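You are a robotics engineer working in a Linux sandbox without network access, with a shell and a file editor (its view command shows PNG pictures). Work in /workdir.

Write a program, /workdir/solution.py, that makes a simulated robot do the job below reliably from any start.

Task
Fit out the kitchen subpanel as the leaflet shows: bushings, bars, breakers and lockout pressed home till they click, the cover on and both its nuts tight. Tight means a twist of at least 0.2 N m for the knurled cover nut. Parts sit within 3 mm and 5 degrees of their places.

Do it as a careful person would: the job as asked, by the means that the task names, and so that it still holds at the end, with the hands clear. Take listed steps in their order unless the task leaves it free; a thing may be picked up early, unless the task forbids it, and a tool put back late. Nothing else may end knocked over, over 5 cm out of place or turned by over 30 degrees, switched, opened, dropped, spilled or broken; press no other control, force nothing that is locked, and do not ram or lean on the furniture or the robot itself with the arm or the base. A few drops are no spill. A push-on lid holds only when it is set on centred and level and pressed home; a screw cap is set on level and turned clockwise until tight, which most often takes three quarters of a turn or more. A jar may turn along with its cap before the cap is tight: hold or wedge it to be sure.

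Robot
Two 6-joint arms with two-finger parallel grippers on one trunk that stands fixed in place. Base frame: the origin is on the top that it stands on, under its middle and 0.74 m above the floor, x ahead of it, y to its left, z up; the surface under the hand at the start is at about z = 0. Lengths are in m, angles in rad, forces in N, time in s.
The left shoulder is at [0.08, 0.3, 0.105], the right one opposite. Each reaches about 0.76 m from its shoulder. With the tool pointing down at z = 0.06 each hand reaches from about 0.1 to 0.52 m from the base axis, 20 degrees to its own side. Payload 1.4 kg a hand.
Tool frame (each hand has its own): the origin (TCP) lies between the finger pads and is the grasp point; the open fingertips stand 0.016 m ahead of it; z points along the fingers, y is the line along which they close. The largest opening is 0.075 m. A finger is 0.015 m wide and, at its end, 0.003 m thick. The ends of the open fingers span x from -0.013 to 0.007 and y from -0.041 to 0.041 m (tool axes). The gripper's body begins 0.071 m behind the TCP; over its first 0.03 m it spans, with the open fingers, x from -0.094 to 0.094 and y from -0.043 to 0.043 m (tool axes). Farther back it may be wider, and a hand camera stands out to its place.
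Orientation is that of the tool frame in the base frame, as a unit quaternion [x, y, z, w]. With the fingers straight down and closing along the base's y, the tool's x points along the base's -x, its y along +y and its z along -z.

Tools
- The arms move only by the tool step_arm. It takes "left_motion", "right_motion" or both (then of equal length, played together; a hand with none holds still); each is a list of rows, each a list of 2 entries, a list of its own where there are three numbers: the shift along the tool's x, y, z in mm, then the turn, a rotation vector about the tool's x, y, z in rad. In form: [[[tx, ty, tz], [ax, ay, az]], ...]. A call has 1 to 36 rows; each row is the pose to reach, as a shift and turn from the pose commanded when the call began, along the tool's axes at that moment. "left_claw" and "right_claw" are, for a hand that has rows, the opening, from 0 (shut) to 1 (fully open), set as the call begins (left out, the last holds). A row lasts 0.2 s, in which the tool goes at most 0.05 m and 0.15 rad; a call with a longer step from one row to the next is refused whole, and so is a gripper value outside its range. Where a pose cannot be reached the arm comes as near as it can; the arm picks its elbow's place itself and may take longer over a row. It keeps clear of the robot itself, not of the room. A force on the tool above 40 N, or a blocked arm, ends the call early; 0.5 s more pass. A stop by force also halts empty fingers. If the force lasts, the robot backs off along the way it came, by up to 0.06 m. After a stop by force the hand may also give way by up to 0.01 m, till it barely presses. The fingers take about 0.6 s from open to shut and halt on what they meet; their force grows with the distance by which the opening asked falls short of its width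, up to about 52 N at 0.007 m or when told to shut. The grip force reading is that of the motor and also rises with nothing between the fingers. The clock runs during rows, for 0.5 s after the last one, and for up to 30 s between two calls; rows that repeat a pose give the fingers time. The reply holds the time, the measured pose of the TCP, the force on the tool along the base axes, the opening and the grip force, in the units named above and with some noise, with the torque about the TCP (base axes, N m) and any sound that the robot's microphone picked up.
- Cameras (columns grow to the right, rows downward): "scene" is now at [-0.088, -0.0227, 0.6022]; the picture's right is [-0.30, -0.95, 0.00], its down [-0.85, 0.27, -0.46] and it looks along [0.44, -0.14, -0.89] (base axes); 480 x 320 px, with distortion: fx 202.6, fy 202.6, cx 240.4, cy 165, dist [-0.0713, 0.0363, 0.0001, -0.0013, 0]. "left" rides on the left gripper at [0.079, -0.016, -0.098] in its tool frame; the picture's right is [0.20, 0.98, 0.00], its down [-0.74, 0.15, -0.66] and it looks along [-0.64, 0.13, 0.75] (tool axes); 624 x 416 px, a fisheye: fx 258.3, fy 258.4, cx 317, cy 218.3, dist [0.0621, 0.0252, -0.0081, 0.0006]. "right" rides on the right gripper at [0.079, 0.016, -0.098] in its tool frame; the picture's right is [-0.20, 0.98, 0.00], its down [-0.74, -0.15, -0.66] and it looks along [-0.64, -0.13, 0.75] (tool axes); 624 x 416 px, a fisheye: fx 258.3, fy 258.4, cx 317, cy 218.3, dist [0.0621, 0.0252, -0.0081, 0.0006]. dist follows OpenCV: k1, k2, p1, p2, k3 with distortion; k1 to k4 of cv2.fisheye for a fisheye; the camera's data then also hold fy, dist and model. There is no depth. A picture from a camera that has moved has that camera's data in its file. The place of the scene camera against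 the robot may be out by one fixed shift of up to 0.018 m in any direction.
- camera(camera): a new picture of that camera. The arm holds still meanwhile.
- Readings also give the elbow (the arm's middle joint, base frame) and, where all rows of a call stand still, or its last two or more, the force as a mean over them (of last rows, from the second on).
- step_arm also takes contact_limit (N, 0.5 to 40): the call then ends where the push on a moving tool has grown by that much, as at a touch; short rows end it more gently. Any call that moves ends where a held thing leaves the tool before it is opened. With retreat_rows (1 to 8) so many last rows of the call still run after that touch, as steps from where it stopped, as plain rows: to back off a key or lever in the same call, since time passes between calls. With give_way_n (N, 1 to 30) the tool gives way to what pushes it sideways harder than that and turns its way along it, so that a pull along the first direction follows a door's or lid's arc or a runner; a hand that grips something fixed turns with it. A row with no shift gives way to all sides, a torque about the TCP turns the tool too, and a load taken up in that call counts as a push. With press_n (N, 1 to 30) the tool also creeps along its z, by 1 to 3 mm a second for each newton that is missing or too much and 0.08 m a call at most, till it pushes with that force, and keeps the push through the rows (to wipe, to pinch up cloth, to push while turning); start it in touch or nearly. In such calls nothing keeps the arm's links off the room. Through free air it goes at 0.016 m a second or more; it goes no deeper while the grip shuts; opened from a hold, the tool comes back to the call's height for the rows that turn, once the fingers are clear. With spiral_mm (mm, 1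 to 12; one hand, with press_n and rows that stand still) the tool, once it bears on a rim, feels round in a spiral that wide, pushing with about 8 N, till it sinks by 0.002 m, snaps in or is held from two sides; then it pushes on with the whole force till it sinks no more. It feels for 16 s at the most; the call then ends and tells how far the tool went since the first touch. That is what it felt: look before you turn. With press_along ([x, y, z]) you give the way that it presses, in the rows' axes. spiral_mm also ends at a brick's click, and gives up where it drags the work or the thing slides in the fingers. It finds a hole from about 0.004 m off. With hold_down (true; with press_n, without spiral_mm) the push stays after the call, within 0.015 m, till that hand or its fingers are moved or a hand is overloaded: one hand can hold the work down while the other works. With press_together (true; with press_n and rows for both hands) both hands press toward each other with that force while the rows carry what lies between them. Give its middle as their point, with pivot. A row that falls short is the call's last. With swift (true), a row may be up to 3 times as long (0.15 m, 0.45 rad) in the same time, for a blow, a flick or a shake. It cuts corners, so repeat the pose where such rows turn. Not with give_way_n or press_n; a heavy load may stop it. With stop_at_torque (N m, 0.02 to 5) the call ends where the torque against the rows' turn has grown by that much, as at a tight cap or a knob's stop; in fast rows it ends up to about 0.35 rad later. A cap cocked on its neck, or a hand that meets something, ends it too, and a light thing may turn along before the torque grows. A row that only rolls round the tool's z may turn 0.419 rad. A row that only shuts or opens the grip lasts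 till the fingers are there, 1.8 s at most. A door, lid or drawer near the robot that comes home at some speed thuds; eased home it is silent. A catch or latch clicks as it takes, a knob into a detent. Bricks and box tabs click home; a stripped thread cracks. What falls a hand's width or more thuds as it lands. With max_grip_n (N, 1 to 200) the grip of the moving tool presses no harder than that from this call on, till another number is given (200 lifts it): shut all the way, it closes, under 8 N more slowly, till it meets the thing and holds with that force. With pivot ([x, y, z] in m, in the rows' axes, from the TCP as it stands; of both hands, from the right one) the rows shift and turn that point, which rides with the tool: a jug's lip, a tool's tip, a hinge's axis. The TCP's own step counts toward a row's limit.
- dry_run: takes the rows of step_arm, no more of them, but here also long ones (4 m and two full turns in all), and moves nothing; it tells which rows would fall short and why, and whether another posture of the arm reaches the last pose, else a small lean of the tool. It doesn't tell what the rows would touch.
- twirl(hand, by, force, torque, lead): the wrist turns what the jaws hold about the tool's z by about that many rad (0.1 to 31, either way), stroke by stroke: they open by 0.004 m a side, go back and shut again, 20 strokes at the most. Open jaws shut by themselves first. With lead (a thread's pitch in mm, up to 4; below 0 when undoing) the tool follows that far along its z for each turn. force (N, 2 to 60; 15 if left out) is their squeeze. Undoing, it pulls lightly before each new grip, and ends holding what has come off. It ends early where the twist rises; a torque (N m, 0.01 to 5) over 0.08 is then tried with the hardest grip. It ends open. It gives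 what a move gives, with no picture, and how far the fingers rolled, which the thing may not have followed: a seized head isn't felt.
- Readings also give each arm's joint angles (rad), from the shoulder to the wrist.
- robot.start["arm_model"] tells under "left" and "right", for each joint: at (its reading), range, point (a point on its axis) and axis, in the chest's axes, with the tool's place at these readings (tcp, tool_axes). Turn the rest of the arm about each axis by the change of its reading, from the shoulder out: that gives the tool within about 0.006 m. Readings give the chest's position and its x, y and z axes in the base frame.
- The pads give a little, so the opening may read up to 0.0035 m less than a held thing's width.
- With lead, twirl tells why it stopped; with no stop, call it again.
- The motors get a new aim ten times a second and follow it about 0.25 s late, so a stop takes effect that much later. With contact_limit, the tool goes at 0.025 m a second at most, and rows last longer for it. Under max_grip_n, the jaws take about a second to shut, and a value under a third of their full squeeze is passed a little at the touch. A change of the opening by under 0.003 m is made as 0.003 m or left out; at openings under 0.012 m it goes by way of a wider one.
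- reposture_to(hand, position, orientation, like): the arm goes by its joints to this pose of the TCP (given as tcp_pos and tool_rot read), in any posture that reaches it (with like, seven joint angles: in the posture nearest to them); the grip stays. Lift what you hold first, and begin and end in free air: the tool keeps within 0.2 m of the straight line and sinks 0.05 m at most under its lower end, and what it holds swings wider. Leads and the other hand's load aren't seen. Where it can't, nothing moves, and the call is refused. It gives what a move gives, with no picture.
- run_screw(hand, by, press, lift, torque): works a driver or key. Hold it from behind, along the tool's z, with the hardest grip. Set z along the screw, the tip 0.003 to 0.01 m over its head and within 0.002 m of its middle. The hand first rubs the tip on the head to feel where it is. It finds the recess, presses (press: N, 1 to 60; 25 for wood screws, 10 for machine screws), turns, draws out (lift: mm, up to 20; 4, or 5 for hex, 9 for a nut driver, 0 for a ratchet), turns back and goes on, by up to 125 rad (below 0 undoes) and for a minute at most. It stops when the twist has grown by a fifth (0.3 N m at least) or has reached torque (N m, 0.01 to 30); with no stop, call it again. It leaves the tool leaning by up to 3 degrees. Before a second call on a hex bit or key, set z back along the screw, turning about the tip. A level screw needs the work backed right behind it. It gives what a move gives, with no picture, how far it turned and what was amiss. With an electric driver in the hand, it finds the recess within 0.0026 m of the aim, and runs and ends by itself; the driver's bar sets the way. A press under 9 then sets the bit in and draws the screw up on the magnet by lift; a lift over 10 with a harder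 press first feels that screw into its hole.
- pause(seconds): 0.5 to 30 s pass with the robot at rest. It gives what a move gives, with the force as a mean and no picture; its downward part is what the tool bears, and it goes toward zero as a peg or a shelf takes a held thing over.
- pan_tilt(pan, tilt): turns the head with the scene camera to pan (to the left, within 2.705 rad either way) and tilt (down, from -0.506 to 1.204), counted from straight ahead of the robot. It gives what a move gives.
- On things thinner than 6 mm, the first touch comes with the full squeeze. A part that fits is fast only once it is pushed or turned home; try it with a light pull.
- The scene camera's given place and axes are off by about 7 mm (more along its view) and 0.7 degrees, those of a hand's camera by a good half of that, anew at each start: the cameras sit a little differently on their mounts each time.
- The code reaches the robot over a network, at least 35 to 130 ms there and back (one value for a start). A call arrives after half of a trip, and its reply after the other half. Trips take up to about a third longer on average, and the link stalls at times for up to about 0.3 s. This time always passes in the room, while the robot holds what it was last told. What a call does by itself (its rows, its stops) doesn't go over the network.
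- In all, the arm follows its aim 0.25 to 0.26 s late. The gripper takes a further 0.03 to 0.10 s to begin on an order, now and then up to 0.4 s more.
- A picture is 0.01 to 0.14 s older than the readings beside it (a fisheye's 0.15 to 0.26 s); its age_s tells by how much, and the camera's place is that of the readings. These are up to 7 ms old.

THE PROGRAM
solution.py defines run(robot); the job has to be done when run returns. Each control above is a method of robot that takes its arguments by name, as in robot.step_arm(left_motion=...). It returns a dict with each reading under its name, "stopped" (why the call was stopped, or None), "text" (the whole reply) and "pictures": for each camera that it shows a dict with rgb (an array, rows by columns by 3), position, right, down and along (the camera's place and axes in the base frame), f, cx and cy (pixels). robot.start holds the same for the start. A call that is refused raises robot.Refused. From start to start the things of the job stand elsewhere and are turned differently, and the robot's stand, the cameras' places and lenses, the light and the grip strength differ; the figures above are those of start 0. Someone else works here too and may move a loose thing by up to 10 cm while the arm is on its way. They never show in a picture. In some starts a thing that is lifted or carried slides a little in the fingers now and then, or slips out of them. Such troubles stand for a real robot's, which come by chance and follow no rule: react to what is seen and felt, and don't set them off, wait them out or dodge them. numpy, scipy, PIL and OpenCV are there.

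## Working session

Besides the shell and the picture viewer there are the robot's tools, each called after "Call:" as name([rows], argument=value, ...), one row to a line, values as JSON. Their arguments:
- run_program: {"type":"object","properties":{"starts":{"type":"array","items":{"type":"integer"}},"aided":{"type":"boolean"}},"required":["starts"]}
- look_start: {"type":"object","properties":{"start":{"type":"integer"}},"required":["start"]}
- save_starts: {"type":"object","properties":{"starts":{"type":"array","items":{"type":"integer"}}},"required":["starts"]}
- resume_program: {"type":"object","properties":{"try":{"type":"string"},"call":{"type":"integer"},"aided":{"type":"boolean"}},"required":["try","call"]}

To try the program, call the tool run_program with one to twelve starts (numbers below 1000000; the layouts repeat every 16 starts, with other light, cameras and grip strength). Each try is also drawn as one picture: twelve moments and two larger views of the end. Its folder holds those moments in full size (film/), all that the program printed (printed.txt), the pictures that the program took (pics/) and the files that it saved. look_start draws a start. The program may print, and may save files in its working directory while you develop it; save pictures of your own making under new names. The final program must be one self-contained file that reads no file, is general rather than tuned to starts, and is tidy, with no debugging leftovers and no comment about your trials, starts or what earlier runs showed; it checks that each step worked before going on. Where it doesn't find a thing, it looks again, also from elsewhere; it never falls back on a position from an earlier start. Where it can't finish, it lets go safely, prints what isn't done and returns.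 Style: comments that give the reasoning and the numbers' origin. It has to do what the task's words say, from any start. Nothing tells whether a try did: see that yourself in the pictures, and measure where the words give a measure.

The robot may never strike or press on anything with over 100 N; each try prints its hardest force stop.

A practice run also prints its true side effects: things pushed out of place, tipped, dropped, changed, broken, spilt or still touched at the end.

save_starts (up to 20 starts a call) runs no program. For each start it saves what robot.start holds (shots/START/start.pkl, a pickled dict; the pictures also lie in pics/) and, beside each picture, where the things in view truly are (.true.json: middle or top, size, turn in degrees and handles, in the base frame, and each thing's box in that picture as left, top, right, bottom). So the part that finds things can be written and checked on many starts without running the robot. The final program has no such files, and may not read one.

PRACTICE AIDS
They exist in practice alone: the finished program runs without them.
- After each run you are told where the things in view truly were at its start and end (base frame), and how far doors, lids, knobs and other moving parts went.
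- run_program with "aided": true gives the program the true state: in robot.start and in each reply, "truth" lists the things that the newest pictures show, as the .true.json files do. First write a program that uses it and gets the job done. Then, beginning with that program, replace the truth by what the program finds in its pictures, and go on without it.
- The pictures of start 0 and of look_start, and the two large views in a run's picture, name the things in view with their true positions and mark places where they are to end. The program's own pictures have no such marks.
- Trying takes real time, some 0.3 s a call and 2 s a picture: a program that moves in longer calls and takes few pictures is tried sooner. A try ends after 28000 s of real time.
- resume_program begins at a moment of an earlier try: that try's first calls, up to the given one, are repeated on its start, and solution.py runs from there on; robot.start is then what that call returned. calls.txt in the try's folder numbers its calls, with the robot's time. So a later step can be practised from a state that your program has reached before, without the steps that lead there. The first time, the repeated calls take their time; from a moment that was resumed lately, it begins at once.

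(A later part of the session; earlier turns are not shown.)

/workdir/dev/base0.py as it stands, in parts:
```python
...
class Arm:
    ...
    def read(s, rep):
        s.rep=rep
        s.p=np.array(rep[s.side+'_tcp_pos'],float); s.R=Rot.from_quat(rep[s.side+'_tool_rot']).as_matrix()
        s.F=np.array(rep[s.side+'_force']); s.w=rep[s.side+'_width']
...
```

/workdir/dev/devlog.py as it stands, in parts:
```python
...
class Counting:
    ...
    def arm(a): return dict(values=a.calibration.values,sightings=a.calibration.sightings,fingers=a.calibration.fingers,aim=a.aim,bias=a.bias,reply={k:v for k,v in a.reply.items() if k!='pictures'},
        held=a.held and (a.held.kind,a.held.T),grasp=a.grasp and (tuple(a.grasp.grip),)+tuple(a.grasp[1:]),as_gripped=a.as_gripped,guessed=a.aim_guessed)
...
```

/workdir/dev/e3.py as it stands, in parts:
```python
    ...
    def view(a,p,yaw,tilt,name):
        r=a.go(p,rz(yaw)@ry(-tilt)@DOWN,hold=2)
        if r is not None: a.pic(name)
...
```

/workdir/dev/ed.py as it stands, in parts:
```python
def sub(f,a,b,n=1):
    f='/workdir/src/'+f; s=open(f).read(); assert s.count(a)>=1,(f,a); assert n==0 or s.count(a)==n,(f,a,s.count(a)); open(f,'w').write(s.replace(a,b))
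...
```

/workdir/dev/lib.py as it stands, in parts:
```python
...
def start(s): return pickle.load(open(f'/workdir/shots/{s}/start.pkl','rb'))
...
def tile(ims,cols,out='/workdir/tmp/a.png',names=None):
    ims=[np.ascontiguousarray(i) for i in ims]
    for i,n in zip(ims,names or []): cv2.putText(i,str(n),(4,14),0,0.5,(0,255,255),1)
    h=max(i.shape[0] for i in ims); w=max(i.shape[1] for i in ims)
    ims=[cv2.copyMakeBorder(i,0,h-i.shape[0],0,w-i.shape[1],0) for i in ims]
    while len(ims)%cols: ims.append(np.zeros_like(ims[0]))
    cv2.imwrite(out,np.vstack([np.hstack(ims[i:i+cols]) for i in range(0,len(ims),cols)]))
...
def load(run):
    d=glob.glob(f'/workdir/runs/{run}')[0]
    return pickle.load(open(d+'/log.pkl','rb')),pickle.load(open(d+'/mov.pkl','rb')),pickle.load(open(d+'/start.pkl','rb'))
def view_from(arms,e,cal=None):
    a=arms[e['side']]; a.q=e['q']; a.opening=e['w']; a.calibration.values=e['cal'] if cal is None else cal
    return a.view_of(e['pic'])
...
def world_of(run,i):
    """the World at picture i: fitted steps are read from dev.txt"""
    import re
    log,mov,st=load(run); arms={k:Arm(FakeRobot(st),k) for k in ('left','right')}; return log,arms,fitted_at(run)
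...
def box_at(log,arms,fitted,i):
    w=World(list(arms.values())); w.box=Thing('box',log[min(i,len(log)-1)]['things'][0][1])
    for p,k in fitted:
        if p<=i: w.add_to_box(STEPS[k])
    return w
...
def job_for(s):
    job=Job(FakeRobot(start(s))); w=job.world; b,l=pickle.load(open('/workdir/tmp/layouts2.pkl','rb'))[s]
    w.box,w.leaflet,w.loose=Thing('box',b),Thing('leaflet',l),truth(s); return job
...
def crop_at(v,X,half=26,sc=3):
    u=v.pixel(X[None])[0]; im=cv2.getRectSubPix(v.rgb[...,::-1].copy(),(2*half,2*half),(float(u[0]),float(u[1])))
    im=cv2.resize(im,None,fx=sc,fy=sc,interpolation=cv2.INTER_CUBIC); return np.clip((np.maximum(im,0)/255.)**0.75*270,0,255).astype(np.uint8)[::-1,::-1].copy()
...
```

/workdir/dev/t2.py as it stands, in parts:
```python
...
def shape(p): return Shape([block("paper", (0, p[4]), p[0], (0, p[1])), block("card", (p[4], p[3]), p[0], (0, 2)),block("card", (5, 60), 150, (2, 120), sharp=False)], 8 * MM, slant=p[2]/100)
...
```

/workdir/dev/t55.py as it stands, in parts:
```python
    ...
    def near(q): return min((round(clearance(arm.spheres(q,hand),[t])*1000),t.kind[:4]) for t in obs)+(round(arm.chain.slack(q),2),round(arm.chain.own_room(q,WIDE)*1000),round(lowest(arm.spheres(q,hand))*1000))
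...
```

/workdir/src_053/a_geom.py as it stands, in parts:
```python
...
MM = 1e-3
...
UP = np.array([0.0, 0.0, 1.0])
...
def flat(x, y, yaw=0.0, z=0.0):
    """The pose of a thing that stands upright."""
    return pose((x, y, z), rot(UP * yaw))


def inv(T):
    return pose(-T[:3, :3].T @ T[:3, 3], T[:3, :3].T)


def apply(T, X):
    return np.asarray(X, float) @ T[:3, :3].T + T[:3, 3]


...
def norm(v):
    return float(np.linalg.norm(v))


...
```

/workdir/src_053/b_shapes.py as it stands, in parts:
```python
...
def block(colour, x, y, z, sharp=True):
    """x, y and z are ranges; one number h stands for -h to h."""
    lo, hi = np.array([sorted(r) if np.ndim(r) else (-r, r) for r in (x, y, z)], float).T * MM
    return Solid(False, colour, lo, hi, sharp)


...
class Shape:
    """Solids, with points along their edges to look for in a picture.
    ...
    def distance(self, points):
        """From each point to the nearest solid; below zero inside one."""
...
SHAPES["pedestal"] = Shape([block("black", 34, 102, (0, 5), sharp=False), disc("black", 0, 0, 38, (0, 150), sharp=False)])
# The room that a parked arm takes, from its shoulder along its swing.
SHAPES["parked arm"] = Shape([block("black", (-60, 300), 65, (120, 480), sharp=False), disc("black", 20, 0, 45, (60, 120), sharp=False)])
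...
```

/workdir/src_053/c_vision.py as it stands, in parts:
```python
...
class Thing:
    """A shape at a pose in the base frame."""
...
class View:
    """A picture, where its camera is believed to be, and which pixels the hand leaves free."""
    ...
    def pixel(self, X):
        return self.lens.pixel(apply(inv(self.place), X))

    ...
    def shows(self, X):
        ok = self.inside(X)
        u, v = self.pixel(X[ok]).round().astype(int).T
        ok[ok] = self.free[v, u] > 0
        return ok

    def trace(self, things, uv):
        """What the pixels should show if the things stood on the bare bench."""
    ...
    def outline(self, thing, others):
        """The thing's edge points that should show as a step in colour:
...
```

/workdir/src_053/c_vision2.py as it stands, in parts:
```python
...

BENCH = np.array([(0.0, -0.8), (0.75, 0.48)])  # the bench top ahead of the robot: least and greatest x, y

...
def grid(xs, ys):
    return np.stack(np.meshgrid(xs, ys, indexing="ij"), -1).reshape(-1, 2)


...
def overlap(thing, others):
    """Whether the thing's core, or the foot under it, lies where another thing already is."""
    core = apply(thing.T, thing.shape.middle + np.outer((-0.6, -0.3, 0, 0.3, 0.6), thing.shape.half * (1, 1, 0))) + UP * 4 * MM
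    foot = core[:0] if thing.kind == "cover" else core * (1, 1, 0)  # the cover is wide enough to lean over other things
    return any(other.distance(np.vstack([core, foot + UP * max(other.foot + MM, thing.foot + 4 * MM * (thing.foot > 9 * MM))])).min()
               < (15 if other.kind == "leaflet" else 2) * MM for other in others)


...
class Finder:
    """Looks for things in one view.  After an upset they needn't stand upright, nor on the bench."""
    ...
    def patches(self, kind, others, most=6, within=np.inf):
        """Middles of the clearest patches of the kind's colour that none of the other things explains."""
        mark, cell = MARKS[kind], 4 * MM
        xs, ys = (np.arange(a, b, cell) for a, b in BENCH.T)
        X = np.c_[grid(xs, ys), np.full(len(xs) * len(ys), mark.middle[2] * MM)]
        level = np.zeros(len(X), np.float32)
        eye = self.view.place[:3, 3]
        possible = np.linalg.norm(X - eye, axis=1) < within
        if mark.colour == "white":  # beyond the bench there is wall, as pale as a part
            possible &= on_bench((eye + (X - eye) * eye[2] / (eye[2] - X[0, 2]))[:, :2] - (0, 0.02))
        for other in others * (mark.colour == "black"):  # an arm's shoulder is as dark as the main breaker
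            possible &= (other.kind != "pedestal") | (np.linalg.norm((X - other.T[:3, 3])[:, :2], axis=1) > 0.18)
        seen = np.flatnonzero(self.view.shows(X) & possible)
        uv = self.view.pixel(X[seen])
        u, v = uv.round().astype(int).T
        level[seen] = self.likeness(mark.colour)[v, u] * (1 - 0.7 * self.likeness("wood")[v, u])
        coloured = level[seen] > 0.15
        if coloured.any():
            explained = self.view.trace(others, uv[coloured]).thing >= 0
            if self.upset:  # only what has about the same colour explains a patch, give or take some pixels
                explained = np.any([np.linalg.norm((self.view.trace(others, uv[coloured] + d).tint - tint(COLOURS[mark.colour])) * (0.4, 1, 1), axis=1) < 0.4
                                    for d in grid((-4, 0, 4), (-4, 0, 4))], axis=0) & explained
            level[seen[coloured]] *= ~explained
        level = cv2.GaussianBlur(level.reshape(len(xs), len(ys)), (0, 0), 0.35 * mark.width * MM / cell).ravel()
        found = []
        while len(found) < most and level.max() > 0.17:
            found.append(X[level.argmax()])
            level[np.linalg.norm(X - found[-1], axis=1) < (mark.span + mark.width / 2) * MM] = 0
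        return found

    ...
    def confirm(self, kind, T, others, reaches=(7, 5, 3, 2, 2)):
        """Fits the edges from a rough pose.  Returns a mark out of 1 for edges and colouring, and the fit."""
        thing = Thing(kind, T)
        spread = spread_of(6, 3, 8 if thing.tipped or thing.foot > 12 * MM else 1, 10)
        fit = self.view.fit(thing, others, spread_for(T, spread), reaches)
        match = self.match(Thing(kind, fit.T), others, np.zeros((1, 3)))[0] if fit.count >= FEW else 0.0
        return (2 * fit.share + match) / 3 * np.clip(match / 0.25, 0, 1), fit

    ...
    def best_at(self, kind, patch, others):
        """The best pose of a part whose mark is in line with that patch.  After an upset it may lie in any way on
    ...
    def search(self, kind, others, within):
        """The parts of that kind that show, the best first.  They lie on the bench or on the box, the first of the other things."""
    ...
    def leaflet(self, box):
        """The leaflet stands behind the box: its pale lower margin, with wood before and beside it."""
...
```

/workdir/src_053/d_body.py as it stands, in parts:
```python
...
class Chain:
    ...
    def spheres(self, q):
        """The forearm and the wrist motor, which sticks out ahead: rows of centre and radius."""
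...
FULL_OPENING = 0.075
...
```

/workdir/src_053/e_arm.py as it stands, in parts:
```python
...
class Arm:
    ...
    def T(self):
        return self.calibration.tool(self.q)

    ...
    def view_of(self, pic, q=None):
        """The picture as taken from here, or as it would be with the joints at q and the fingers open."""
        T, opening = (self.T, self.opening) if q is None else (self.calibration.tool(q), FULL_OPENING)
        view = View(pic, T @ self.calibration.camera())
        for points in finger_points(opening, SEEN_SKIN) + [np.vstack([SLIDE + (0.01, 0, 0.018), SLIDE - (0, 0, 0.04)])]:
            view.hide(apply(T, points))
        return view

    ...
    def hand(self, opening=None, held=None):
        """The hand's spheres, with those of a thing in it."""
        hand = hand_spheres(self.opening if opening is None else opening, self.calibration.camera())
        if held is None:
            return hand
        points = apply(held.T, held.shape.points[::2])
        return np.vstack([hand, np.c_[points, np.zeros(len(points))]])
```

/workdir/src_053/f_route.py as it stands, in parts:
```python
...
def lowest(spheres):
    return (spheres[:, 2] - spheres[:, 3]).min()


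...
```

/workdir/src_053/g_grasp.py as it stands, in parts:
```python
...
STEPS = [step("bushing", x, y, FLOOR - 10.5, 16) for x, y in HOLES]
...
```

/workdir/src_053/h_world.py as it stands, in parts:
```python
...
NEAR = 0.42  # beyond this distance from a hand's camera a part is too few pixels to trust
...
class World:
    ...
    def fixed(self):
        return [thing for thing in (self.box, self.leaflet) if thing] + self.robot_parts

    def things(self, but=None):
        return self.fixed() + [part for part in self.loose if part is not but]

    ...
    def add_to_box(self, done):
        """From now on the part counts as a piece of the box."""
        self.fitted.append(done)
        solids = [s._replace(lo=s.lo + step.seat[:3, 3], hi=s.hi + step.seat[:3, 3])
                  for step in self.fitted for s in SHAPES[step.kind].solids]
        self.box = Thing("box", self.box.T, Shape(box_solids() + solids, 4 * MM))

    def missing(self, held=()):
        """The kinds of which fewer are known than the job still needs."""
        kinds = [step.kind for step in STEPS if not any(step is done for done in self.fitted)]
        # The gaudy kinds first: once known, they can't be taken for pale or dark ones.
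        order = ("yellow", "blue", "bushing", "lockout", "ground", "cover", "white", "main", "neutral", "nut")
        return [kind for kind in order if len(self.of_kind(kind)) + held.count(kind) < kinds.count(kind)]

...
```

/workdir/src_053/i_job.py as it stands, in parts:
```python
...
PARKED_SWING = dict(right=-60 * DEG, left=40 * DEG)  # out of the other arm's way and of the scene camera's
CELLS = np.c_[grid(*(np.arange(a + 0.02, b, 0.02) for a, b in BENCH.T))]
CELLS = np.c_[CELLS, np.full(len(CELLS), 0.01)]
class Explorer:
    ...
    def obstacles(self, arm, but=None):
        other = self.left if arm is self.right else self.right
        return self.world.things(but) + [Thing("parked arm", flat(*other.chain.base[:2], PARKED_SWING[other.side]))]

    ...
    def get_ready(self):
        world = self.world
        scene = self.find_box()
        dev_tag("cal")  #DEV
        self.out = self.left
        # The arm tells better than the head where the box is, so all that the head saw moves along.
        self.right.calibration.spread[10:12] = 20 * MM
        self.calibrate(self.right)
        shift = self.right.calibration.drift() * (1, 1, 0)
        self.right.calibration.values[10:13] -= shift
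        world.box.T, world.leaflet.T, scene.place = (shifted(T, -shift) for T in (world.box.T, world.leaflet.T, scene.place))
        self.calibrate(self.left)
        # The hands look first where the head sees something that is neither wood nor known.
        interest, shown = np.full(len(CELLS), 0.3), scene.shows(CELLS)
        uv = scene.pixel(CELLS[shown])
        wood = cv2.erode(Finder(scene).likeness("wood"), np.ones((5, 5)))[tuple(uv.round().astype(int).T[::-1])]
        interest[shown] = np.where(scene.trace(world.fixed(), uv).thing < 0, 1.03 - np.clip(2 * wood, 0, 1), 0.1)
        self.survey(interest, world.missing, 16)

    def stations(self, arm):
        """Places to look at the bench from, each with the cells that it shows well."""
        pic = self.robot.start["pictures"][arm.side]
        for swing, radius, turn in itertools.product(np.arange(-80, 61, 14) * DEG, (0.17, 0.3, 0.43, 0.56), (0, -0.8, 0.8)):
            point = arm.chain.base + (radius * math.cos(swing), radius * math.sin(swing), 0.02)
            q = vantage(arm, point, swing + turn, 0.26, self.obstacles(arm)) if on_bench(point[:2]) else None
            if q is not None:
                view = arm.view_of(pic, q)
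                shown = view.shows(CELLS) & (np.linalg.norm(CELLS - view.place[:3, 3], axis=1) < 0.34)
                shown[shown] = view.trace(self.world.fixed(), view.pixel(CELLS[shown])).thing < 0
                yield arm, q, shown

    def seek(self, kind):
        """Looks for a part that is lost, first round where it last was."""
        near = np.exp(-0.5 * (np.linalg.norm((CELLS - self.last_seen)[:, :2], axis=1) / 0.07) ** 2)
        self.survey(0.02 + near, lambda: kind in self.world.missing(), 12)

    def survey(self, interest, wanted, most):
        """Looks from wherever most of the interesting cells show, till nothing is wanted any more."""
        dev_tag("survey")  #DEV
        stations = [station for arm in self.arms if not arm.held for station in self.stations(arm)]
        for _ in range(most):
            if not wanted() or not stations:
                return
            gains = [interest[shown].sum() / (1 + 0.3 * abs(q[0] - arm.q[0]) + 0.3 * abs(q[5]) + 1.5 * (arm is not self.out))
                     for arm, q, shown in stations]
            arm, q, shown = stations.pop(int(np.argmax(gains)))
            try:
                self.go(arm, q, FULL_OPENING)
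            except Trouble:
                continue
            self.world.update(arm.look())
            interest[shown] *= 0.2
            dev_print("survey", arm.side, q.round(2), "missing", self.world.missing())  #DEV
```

```bash
cd /workdir && cat > dev/t142.py <<'E'
import glob,re,numpy as np
n=0
for f in sorted(glob.glob('/workdir/runs/0[2-5]*/dev.txt')):
    L=open(f).read().split('\n')
    if not any('fingers' in l for l in L[:3]): continue
    n+=1; known=[]
    for i,l in enumerate(L):
        m=re.search(r'new (\w+) \[(.*?)\]',l)
        if m: known.append((i,m.group(1),np.array(m.group(2).split(),float)))
        m=re.search(r"pick (\w+) (\w+) (\d+) \[(.*?)\]",l)
        if m:
            s=np.array(m.group(4).split(),float)
            if np.hypot(*s[:2])>20: print(f.split('/')[3],l[:14],'shift',m.group(2),s[:2])
        m=re.search(r"TROUBLE the (\w+) isn't where",l)
        if m:
            k=m.group(1); new=[re.search(r'new \w+ \[(.*?)\]',x).group(1) for x in L[max(0,i-3):i+14] if 'new '+k in x]
            slipped=any('slipped' in x for x in L[max(0,i-25):i])
            old=[tuple(map(float,p[:2])) for j,kk,p in known if kk==k and j<i-3]
            if not slipped: print(f.split('/')[3],l[:14],k,old,'->',new[:1])
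print(n)
E
python dev/t142.py | cut -c1-200
```

```text
025_start115 [1238s p183 m4 main [(0.489, -0.366), (0.111, 0.319)] -> [' 0.185 -0.338  0.016']
025_start115 [1273s p186 m4 main [(0.489, -0.366), (0.111, 0.319), (0.185, -0.338)] -> [' 0.141 -0.198  0.013']
025_start115 [1313s p191 m4 main [(0.489, -0.366), (0.111, 0.319), (0.185, -0.338), (0.141, -0.198), (0.102, -0.291)] -> []
025_start120 [181s p34 m51] bushing [(0.227, -0.459), (0.199, -0.568), (0.32, -0.377), (0.156, -0.356)] -> [' 0.173 -0.488 -0.   ']
026_start202 [281s p39 m102 bushing [(0.26, -0.534), (0.135, -0.495), (0.152, -0.42), (0.186, -0.31)] -> [' 0.185 -0.403 -0.001']
026_start204 [440s p57 m187 ground [(0.446, 0.221), (0.426, 0.217)] -> [' 0.421  0.155 -0.006']
026_start206 [340s p45 m131 shift neutral [-9.  21.3]
026_start206 [451s p59 m188 ground [(0.534, 0.159)] -> []
026_start208 [289s p36 m118 shift neutral [ 6.5 19.2]
026_start211 [258s p36 m100 bushing [(0.189, -0.46), (0.187, -0.536), (0.258, -0.46), (0.215, -0.355)] -> [' 0.153 -0.317 -0.001']
028_start221 [395s p49 m180 ground [(0.516, 0.127)] -> [' 0.576  0.14  -0.004']
031_start223 [354s p47 m131 neutral [(0.526, 0.013)] -> ['0.521 0.102 0.005']
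031_start225 [649s p91 m320 main [(0.428, -0.392), (0.432, -0.395)] -> [' 0.419 -0.424 -0.002']
031_start226 [1248s p133 m6 nut [(0.585, 0.108), (0.479, -0.069)] -> [' 0.529  0.183 -0.003']
031_start227 [945s p106 m48 nut [(0.65, 0.005), (0.556, 0.054), (0.556, 0.053)] -> [' 0.654  0.002 -0.003']
031_start231 [323s p35 m118 neutral [(0.462, 0.026)] -> [' 0.453  0.083 -0.002']
031_start232 [419s p56 m136 neutral [(0.189, 0.279)] -> [' 0.504  0.039 -0.01 ']
031_start232 [476s p61 m142 shift neutral [ 8.1 20.6]
031_start232 [725s p91 m249 shift neutral [  3.3 -29.9]
036_start233 [322s p36 m106 bushing [(0.189, -0.575), (0.159, -0.452), (0.235, -0.478), (0.327, -0.365)] -> [' 0.381 -0.379 -0.   ']
036_start237 [478s p56 m144 neutral [(0.564, -0.566), (0.55, 0.016)] -> [' 0.582  0.092 -0.004']
036_start237 [603s p74 m188 shift neutral [ 7.8 28.3]
036_start237 [1030s p110 m2 neutral [(0.564, -0.566), (0.55, 0.016), (0.582, 0.092), (0.572, 0.094), (0.398, 0.038)] -> ['0.22  0.294 0.021']
036_start238 [236s p29 m70] bushing [(0.189, -0.496), (0.291, -0.386), (0.242, -0.554), (0.151, -0.308)] -> [' 0.208 -0.381 -0.003']
036_start241 [585s p85 m283 shift neutral [ -1.8 -25.2]
036_start241 [1006s p117 m3 shift neutral [ -0.3 -30.7]
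036_start241 [1019s p118 m3 neutral [(0.55, -0.001), (0.342, 0.029)] -> []
036_start241 [1262s p140 m3 shift neutral [  0.3 -34.7]
036_start241 [1270s p141 m3 shift neutral [  3.  -35.9]
036_start242 [326s p38 m114 neutral [(0.493, 0.043)] -> [' 0.518  0.137 -0.003']
036_start243 [94s p15 m18]  bushing [(0.24, -0.465), (0.169, -0.542), (0.197, -0.361), (0.17, -0.466)] -> [' 0.128 -0.508  0.001']
036_start243 [904s p103 m43 nut [(0.565, 0.05), (0.671, -0.006), (0.549, 0.057), (0.647, 0.005)] -> ['0.656 0.002 0.004']
037_start226 [103s p18 m22] shift neutral [ -0.4 -26.9]
039_start225 [83s p16 m19]  neutral [(0.548, 0.001)] -> [' 0.483 -0.004  0.022']
039_start240 [240s p37 m68] shift neutral [ 3.  22.6]
040_start226 [101s p17 m21] shift neutral [  8.9 -19.8]
040_start226 [103s p18 m22] shift neutral [  3.7 -30.9]
040_start226 [105s p19 m23] neutral [(0.363, 0.267)] -> ['0.489 0.056 0.   ']
040_start237 [96s p16 m20]  neutral [(0.55, 0.016)] -> [' 0.47   0.01  -0.004']
042_start244 [230s p27 m71] bushing [(0.111, -0.582), (0.197, -0.457), (0.137, -0.486), (0.263, -0.355)] -> [' 0.117 -0.44  -0.001']
042_start248 [248s p31 m77] bushing [(0.209, -0.572), (0.168, -0.362), (0.24, -0.466), (0.336, -0.385)] -> [' 0.172 -0.301  0.   ']
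042_start257 [711s p87 m279 shift main [-16.5 -21.7]
042_start257 [718s p88 m280 shift main [-31.5   4. ]
042_start257 [732s p89 m281 shift main [25.4 -5.2]
042_start257 [744s p90 m282 shift main [30.7 -2. ]
042_start257 [772s p92 m284 shift main [29.1 -7.4]
042_start257 [784s p93 m285 shift main [ 17.5 -21.2]
042_start257 [794s p94 m286 shift main [27.4 -7.8]
042_start257 [850s p98 m291 shift main [-11.7  32.9]
042_start257 [932s p105 m30 shift main [22.6  3.7]
044_start262 [161s p20 m44] bushing [(0.22, -0.727), (0.142, -0.628), (0.181, -0.553), (0.223, -0.489)] -> [' 0.141 -0.618  0.   ']
044_start263 [1056s p105 m4 nut [(0.596, -0.028), (0.573, 0.049)] -> [' 0.521 -0.016 -0.   ']
044_start264 [359s p46 m120 neutral [(0.505, 0.038)] -> [' 0.555 -0.172  0.017']
044_start264 [677s p71 m200 ground [(0.56, 0.03)] -> []
044_start271 [100s p16 m19] bushing [(0.223, -0.617), (0.155, -0.466), (0.143, -0.363), (0.236, -0.452)] -> [' 0.134 -0.626  0.002']
053_start273 [978s p125 m48 nut [(0.576, 0.116), (0.584, 0.028)] -> [' 0.596  0.185 -0.006']
053_start275 [901s p111 m43 nut [(0.551, 0.056), (0.573, 0.048), (0.651, 0.004)] -> ['0.488 0.008 0.002']
123
```

```bash
cd /workdir && sed -n 1,125p src/c_vision.py | grep -n -A22 "def outline" | head -40; cat > dev/t143.py <<'E'
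from lib import *
ims=[];names=[]
for run in ['055_start304','055_start303']+sorted(x.split('/')[-1] for x in glob.glob('/workdir/runs/053_start*'))[:10]:
    log,mov,st=load(run)
    best=max(log,key=lambda e:e['place'][0,3]+0.2*e['place'][2,3])
    v=View(best['pic'],best['place'])
    im=cv2.resize(v.rgb[...,::-1].astype(np.uint8),None,fx=1,fy=1).copy()
    for x,c in((0.75,(0,0,255)),(0.78,(0,255,0)),(0.81,(255,0,0))):
        X=np.array([(x,y,0) for y in np.arange(-0.3,0.5,0.012)])
        for u in v.pixel(X[v.shows(X)]): cv2.circle(im,tuple(u.round().astype(int)),1,c,-1)
    ims.append(cv2.resize(im,None,fx=0.75,fy=0.75,interpolation=cv2.INTER_AREA)); names.append(run)
tile(ims,4,names=names)
E
cd dev && python t143.py
```

```text
100:    def outline(self, thing, others):
101-        """The thing's edge points that should show as a step in colour:
102-        points, normals in the picture, the steps, and weights."""
103-        eye = self.place[:3, 3]
104-        edges = thing.shape.edges(apply(inv(thing.T), eye))
105-        shown = self.shows(apply(thing.T, edges[0]))
106-        P, D, K, weight = (column[shown] for column in edges)
107-        X = apply(thing.T, P)
108-        uv, N, broad = self.normals(X, D @ thing.T[:3, :3].T)
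109-        hits = self.trace([thing] + others, np.vstack([uv + s * N for s in (-0.3, 0.3, -1.6, 1.6)]))
110-        depth, which, solid, colour = (a.reshape(4, len(P), *a.shape[1:]) for a in hits)
111-        own = (which[:2] == 0) & (solid[:2] == K)
112-        hidden = ~own & (depth[:2] < np.linalg.norm(X - eye, axis=1) - 3 * MM)
113-        # The lens blurs edges that lie close together into one step, of which this edge must make a fair part.
114-        own_step, step = colour[1] - colour[0], colour[3] - colour[2]
115-        alone = np.linalg.norm(step - own_step, axis=1) < 0.5 * np.linalg.norm(step, axis=1)
116-        # A mere change of shade carries a gleam and shifts with the light.
117-        mere_shade = np.abs(own_step[:, 1:]).max(1) + np.maximum(np.abs(own_step[:, 0]) - SHADE, 0) < 1e-3
118-        ok = own.any(0) & ~hidden.any(0) & (broad > 0.3) & (np.linalg.norm(step, axis=1) > 0.17) \
119-            & (alone | ~mere_shade & ((own_step * step).sum(1) > 0.35 * (step ** 2).sum(1)))
120-        # Bare metal mirrors the room, so only the picture can tell on which side of its edge it is brighter.
121-        shiny = thing.shape.shiny[K] & ok
122-        if shiny.any():
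```

View /workdir/tmp/a.png

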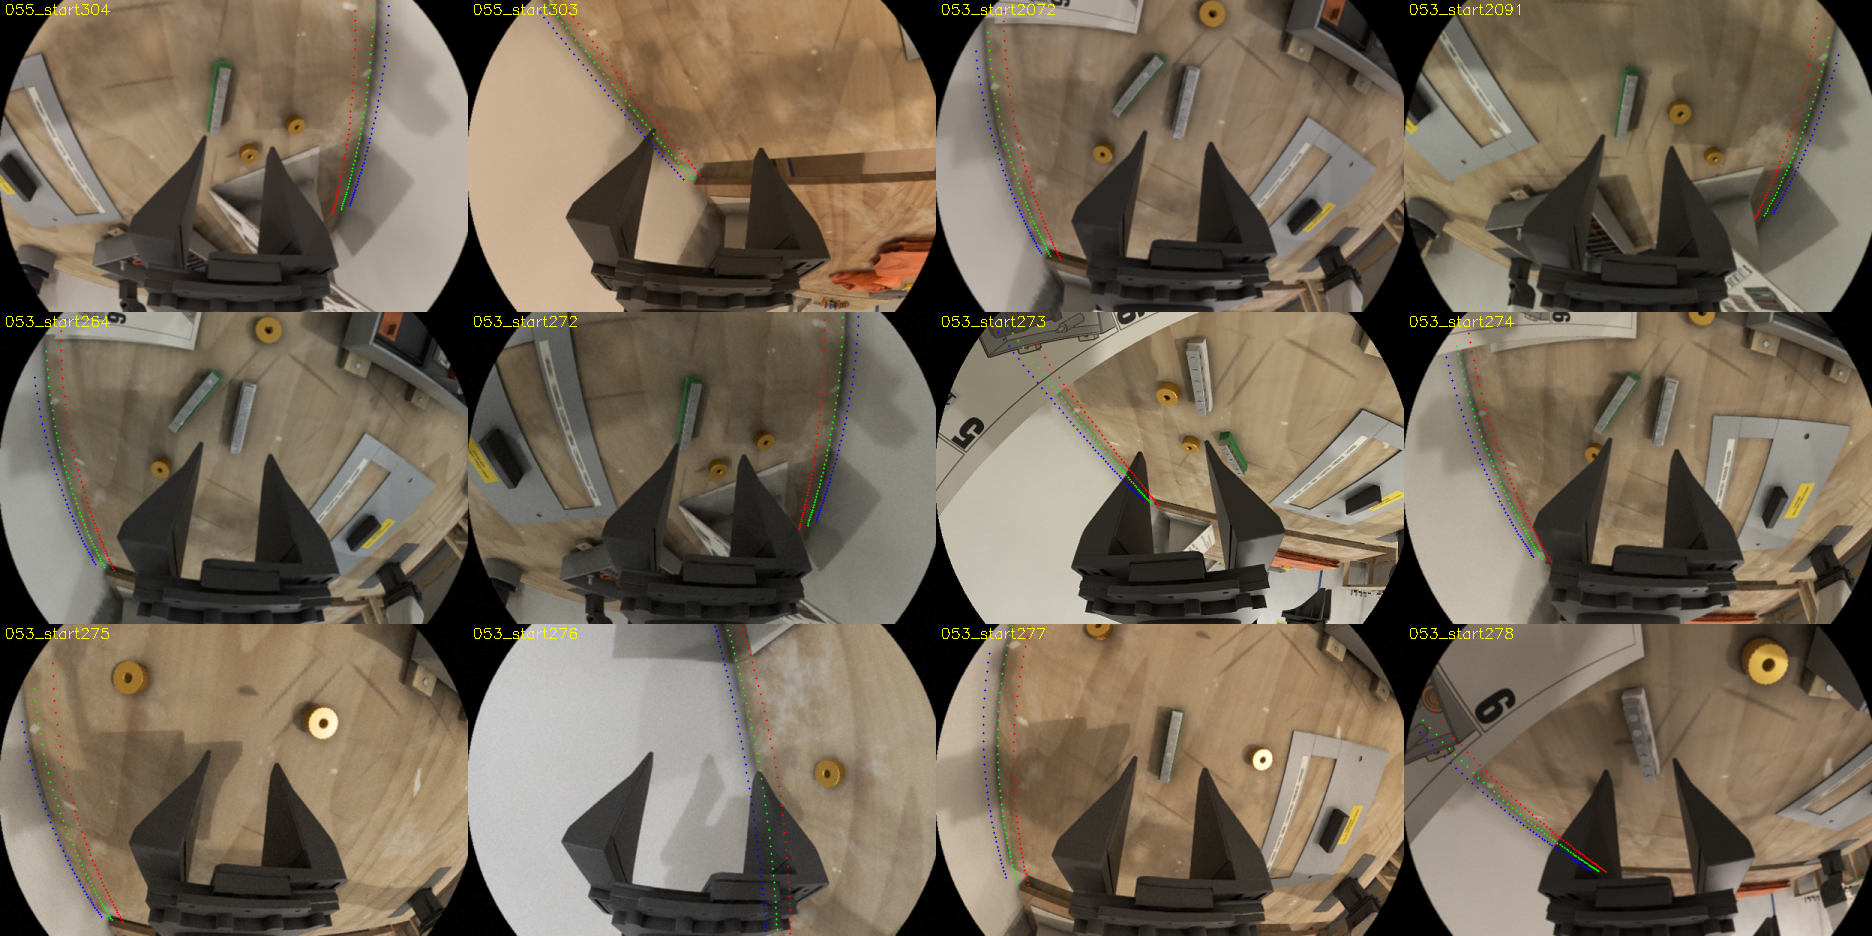

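```bash
cd /workdir && cp -r src src_054 && cat > dev/t144.py <<'E'
"""coverage of the search: for each place where a nut can stand, the first view in which enough of it shows"""
from lib import *
import lib; lib.dev_print=lambda *a: None
def simulate(s,cover,mode):
    job=job_for(s); w=job.world; w.loose=[]; job.out=job.right
    if cover:
        for st in STEPS[:14]: w.add_to_box(st)
    P=np.c_[grid(np.arange(0.1,0.776,0.0125),np.arange(-0.75,0.45,0.0125))]; P=np.c_[P,np.full(len(P),0.007)]
    d=np.min([t.distance(P) for t in w.fixed()],0)
    L=apply(inv(w.leaflet.T),P); behind=(L[:,0]>-0.01)&(abs(L[:,1])<0.222)
    B=apply(inv(w.box.T),P); inbox=(abs(B[:,0])<0.1)&(abs(B[:,1])<0.135)
    dd=np.min([t.distance(P+UP*0.007) for t in w.fixed()],0)
    reach=np.min([np.linalg.norm((P-a.chain.base)[:,:2],axis=1) for a in job.arms],0)
    ok=(d>0.004)&(dd>0.0122)&~behind&~inbox&(reach<0.765)&((dd<0.04)|(reach>0.62))
    P=P[ok]; first=np.full(len(P),99); n=[0]
    def go(arm,q,opening=None): arm.q=q; arm.opening=FULL_OPENING; job.out=arm
    job.go=go
    for a in job.arms: a.look=lambda a=a: a.view_of(job.robot.start['pictures'][a.side])
    def update(view):
        n[0]+=1
        idx=np.flatnonzero((first==99)&view.shows(P)&(np.linalg.norm(P-view.place[:3,3],axis=1)<NEAR))
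        idx=idx[view.trace(w.fixed(),view.pixel(P[idx])).thing<0] if len(idx) else idx
        for i in idx:
            if len(view.outline(Thing('nut',flat(*P[i,:2])),w.fixed())[0])>=50: first[i]=n[0]
    w.update=update
    job.last_seen=apply(w.box.T,np.array([-0.1,0.2,0]))
    t=time.time(); job.seek('nut')
    return job,P,first,n[0],time.time()-t
ims=[];names=[]
for s in map(int,sys.argv[2:]):
    job,P,first,n,t=simulate(s,int(sys.argv[1]),0)
    print(s,'views',n,'never',(first==99).sum(),'of',len(P),'pcts',np.percentile(first,(50,75,90,97)),round(t,1))
    im=np.full((420,640,3),60,np.uint8); px=lambda p:(int((0.47-p[1])*500),int((0.82-p[0])*500))
    for th in job.world.fixed():
        for p in apply(th.T,th.shape.points[::3]): cv2.circle(im,px(p),0,(200,200,200),-1)
    for p,f in zip(P,first): cv2.circle(im,px(p),2,(0,0,255) if f==99 else (0,255,0) if f<=12 else (0,255,255) if f<=24 else (0,150,255),-1)
    ims.append(im); names.append(s)
tile(ims,2,names=names)
E
cd dev && python t144.py 1 15 0 6 10
```

```text
15 views 12 never 193 of 1080 pcts [ 8. 11. 99. 99.] 3.8
0 views 12 never 231 of 1071 pcts [ 7. 11. 99. 99.] 3.5
6 views 12 never 102 of 1137 pcts [ 9. 10. 12. 99.] 4.2
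10 views 12 never 149 of 1081 pcts [ 6.  9. 99. 99.] 4.0
```

View /workdir/tmp/a.png

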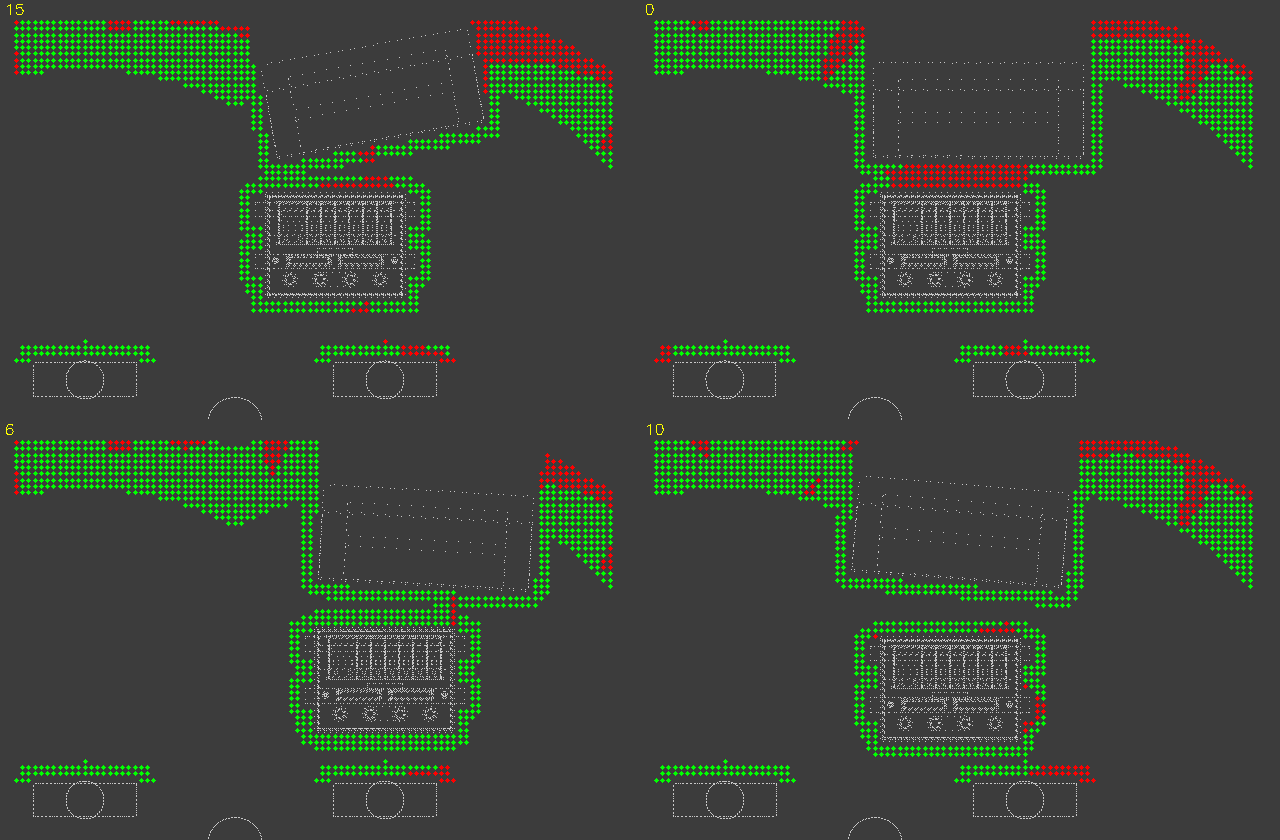

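```bash
cd /workdir && cat > dev/t145.py <<'E'
from lib import *
import lib; lib.dev_print=lambda *a: None
run='055_start303'
log,arms,fitted=world_of(run,0)
nut=Thing('nut',flat(0.443,-0.093)); ims=[];names=[]
for i,e in enumerate(log):
    v=view_from(arms,e); w=box_at(log,arms,fitted,i)
    others=[w.box]+[Thing(k,T) for k,T in e['things'][1:]]
    d=norm(nut.middle-v.place[:3,3]); n=len(v.outline(nut,others)[0])
    if n>=25 and d<0.5:
        f=Finder(v,False); P=f.patches('nut',others,within=NEAR); near=[p for p in P if norm(p[:2]-nut.T[:2,3])<0.025]
        m,fit=f.confirm('nut',nut.T,others); b=f.best_at('nut',near[0],others) if near else (0,None)
        print(i,e['name'],e['side'],round(d,2),n,'patch',len(near),'confirm',round(m,2),round(fit.share,2),fit.count,'best',round(b[0],2),b[1] and (b[1].count,b[1].T[:3,3].round(3),overlap(Thing('nut',b[1].T),others)))
        ims.append(crop_at(v,nut.middle,30,3)); names.append(f'{i} {n}')
tile(ims[:40],10,names=names)
E
cd dev && python t145.py
```

```text
9 survey left 0.39 40 patch 1 confirm 0.0 0.96 26 best 0.0 (26, array([ 0.435, -0.089,  0.   ]), True)
134 survey left 0.39 41 patch 2 confirm 0.83 0.93 33 best 0.82 (33, array([ 0.438, -0.087, -0.   ]), False)
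162 survey left 0.39 41 patch 2 confirm 0.81 0.91 33 best 0.8 (33, array([ 0.438, -0.087, -0.   ]), False)
190 survey left 0.39 40 patch 2 confirm 0.77 0.84 32 best 0.76 (32, array([ 0.437, -0.087, -0.   ]), False)
218 survey left 0.39 41 patch 1 confirm 0.87 0.97 32 best 0.86 (31, array([ 0.437, -0.088,  0.   ]), False)
```

View /workdir/tmp/a.png

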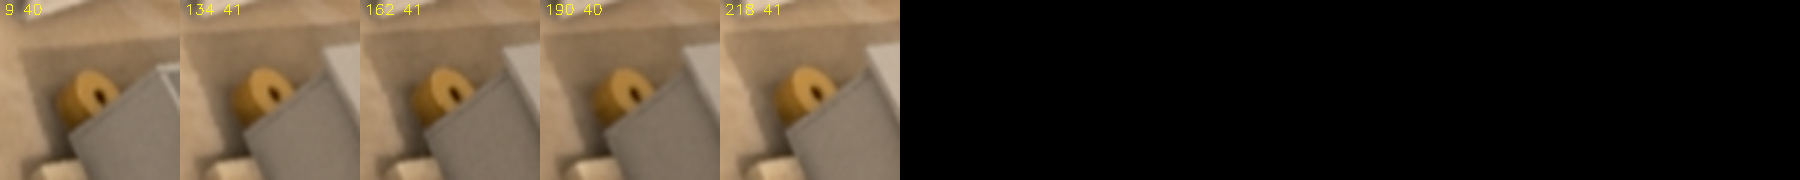

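```bash
cd /workdir && cat > /tmp/p1.py <<'E'
from ed import *
sub('c_vision2.py','BENCH = np.array([(0.0, -0.8), (0.75, 0.48)])','BENCH = np.array([(0.0, -0.8), (0.785, 0.48)])')
sub('c_vision2.py','[:, :2] - (0, 0.02))','[:, :2] + (0.035, -0.02))')
sub('i_job.py','''(0.17, 0.3, 0.43, 0.56), (0, -0.8, 0.8)):''','''(0.17, 0.3, 0.43, 0.56, 0.66), (0, -0.8, 0.8, -1.5, 1.5)):''')
sub('i_job.py','''                shown[shown] = view.trace(self.world.fixed(), view.pixel(CELLS[shown])).thing < 0
''','''                for corner in grid(*[(-9 * MM, 9 * MM)] * 2):  # half a part is too little to find it by
                    shown[shown] = view.trace(self.world.fixed(), view.pixel(CELLS[shown] + np.r_[corner, 0])).thing < 0
''')
sub('i_job.py','''self.world.missing(), 12)''','''self.world.missing(), 36)''')
E
cd dev && PYTHONPATH=.:$PYTHONPATH python /tmp/p1.py && python - <<'E'
s=open('/workdir/dev/t144.py').read()
s=s.replace("""    d=np.min([t.distance(P)""","""    Q=np.array([(x,y,0.007) for x in(-0.1135,0.1135) for y in np.arange(-0.14,0.141,0.0125)]+[(x,y,0.007) for y in(-0.1485,0.1485) for x in np.arange(-0.11,0.11,0.0125)])
    P=np.vstack([P,apply(w.box.T,Q)])
    d=np.min([t.distance(P)""")
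open('/workdir/dev/t144.py','w').write(s)
E
python t144.py 1 15 0 6 10
```

```text
15 views 36 never 2 of 1146 pcts [ 7. 10. 14. 14.] 11.0
0 views 36 never 0 of 1137 pcts [ 8.  9. 16. 18.] 10.9
6 views 36 never 8 of 1203 pcts [ 7.  11.  13.6 18. ] 10.1
10 views 36 never 0 of 1147 pcts [ 5.  8. 13. 15.] 9.9
```

View /workdir/tmp/a.png

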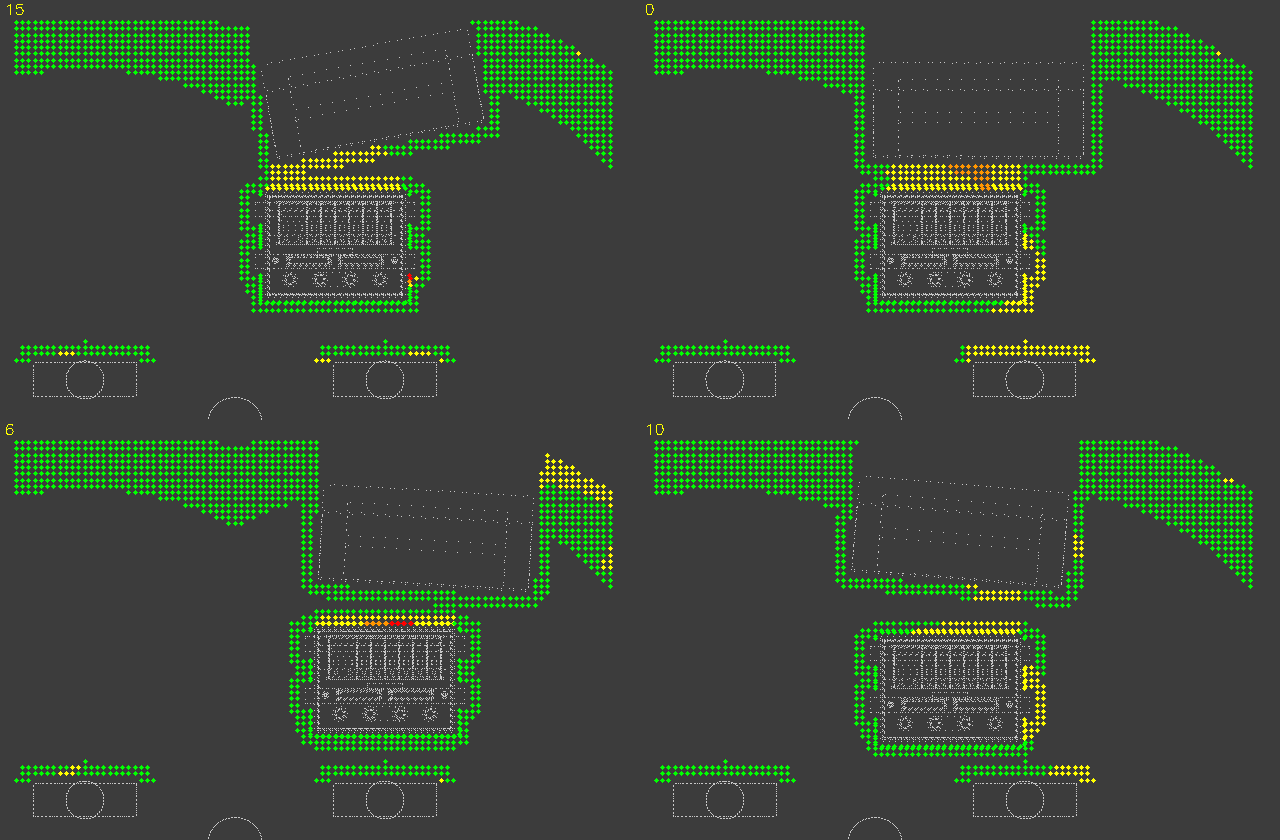

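```bash
cd /workdir && cat > /tmp/p1.py <<'E'
from ed import *
sub('b_shapes.py','''# The room that a parked arm takes''','''SHAPES["wall"] = Shape([block("white", (0, 50), 900, (0, 900), sharp=False)], 100 * MM)
# The room that a parked arm takes''')
sub('i_job.py','''        return self.world.things(but) + [Thing("parked arm", flat(*other.chain.base[:2], PARKED_SWING[other.side]))]''',
'''        return self.world.things(but) + [Thing("parked arm", flat(*other.chain.base[:2], PARKED_SWING[other.side])),
                                         Thing("wall", flat(BENCH[1, 0] + 10 * MM, 0))]''')
sub('i_job.py','''self.survey(interest, world.missing, 16)''','''self.survey(interest, world.missing)''')
sub('i_job.py','''self.world.missing(), 36)''','''self.world.missing())''')
sub('i_job.py','''    def survey(self, interest, wanted, most):
        """Looks from wherever most of the interesting cells show, till nothing is wanted any more."""''','''    def survey(self, interest, wanted):
        """Looks from wherever most of the interesting cells show, till nothing is wanted any more.
        About twenty views cover the bench, with the gap behind the box."""''')
sub('i_job.py','''        for _ in range(most):
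            if not wanted()''','''        for _ in range(30):
            if not wanted()''')
sub('i_job.py','''1.03 - np.clip(2 * wood, 0, 1), 0.1)''','''1.03 - np.clip(2 * wood, 0, 1), 0.2)''')
E
cd dev && PYTHONPATH=.:$PYTHONPATH python /tmp/p1.py && cat > t146.py <<'E'
from lib import *
import lib; lib.dev_print=lambda *a: None
for s in (0,6,10,15):
    job=job_for(s); job.world.loose=[]
    for a in job.arms:
        t=time.time(); S=list(job.stations(a)); t=time.time()-t
        ext=np.array([[ (sp[:,0]+sp[:,3]).max(),(sp[:,0]-sp[:,3]).min(),(sp[:,1]+sp[:,3]).max(),(sp[:,1]-sp[:,3]).min(),lowest(sp)] for _,q,_ in S for sp in [a.spheres(q,a.hand(FULL_OPENING))]])
        print(s,a.side,len(S),round(t,1),'xmax',ext[:,0].max().round(3),'xmin',ext[:,1].min().round(3),'ymax',ext[:,2].max().round(3),'ymin',ext[:,3].min().round(3),ext[:,4].min().round(3))
E
python t146.py; mv ../src ../src_new; cp -r ../src_054 ../src; python t146.py | head -2; rm -r ../src; mv ../src_new ../src
```

```text
0 right 222 2.8 xmax 0.641 xmin -0.143 ymax 0.269 ymin -0.798 0.082
0 left 182 2.5 xmax 0.698 xmin -0.144 ymax 0.575 ymin -0.295 0.09
6 right 218 2.9 xmax 0.627 xmin -0.145 ymax 0.271 ymin -0.809 0.089
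6 left 181 2.2 xmax 0.693 xmin -0.145 ymax 0.576 ymin -0.296 0.089
10 right 234 3.1 xmax 0.646 xmin -0.144 ymax 0.27 ymin -0.809 0.09
10 left 182 2.4 xmax 0.693 xmin -0.144 ymax 0.575 ymin -0.296 0.09
15 right 237 2.7 xmax 0.643 xmin -0.144 ymax 0.271 ymin -0.808 0.089
15 left 181 2.3 xmax 0.693 xmin -0.144 ymax 0.576 ymin -0.296 0.09
0 right 115 1.0 xmax 0.609 xmin -0.085 ymax 0.213 ymin -0.794 0.109
0 left 81 1.1 xmax 0.639 xmin -0.083 ymax 0.563 ymin -0.236 0.108
```

```bash
cd /workdir/dev && cat > t147.py <<'E'
from lib import *
import lib; lib.dev_print=lambda *a: None
job=job_for(0); job.world.loose=[]; a=job.left
allsp=np.vstack([a.spheres(q,a.hand(FULL_OPENING)) for _,q,_ in job.stations(a)])
for x in np.arange(-0.15,0.7,0.1):
    m=(allsp[:,0]>x)&(allsp[:,0]<x+0.1); sp=allsp[m]; k=(sp[:,1]+sp[:,3]).argmax(); print(round(x,2),(sp[k,1]+sp[k,3]).round(3),sp[k,2].round(3))
log,mov,st=load('055_start303'); ims=[];names=[]
es=sorted(log,key=lambda e:-(e['place'][1,3]+0.3*e['place'][1,2]))
for e in [es[0],es[6],es[12],es[20]]:
    v=View(e['pic'],e['place']); im=v.rgb[...,::-1].astype(np.uint8).copy()
    for y,c in((0.5,(0,0,255)),(0.6,(0,255,0)),(0.7,(255,0,0))):
        X=np.array([(x,y,0) for x in np.arange(0,0.81,0.02)])
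        for u in v.pixel(X[v.shows(X)]): cv2.circle(im,tuple(u.round().astype(int)),1,c,-1)
    ims.append(im); names.append(str(e['place'][:3,3].round(2)))
tile(ims,2,names=names)
E
python t147.py
```

```text
-0.15 0.454 0.297
-0.05 0.511 0.286
0.05 0.553 0.224
0.15 0.575 0.319
0.25 0.544 0.236
0.35 0.572 0.246
0.45 0.544 0.251
0.55 0.525 0.252
0.65 0.393 0.236
```

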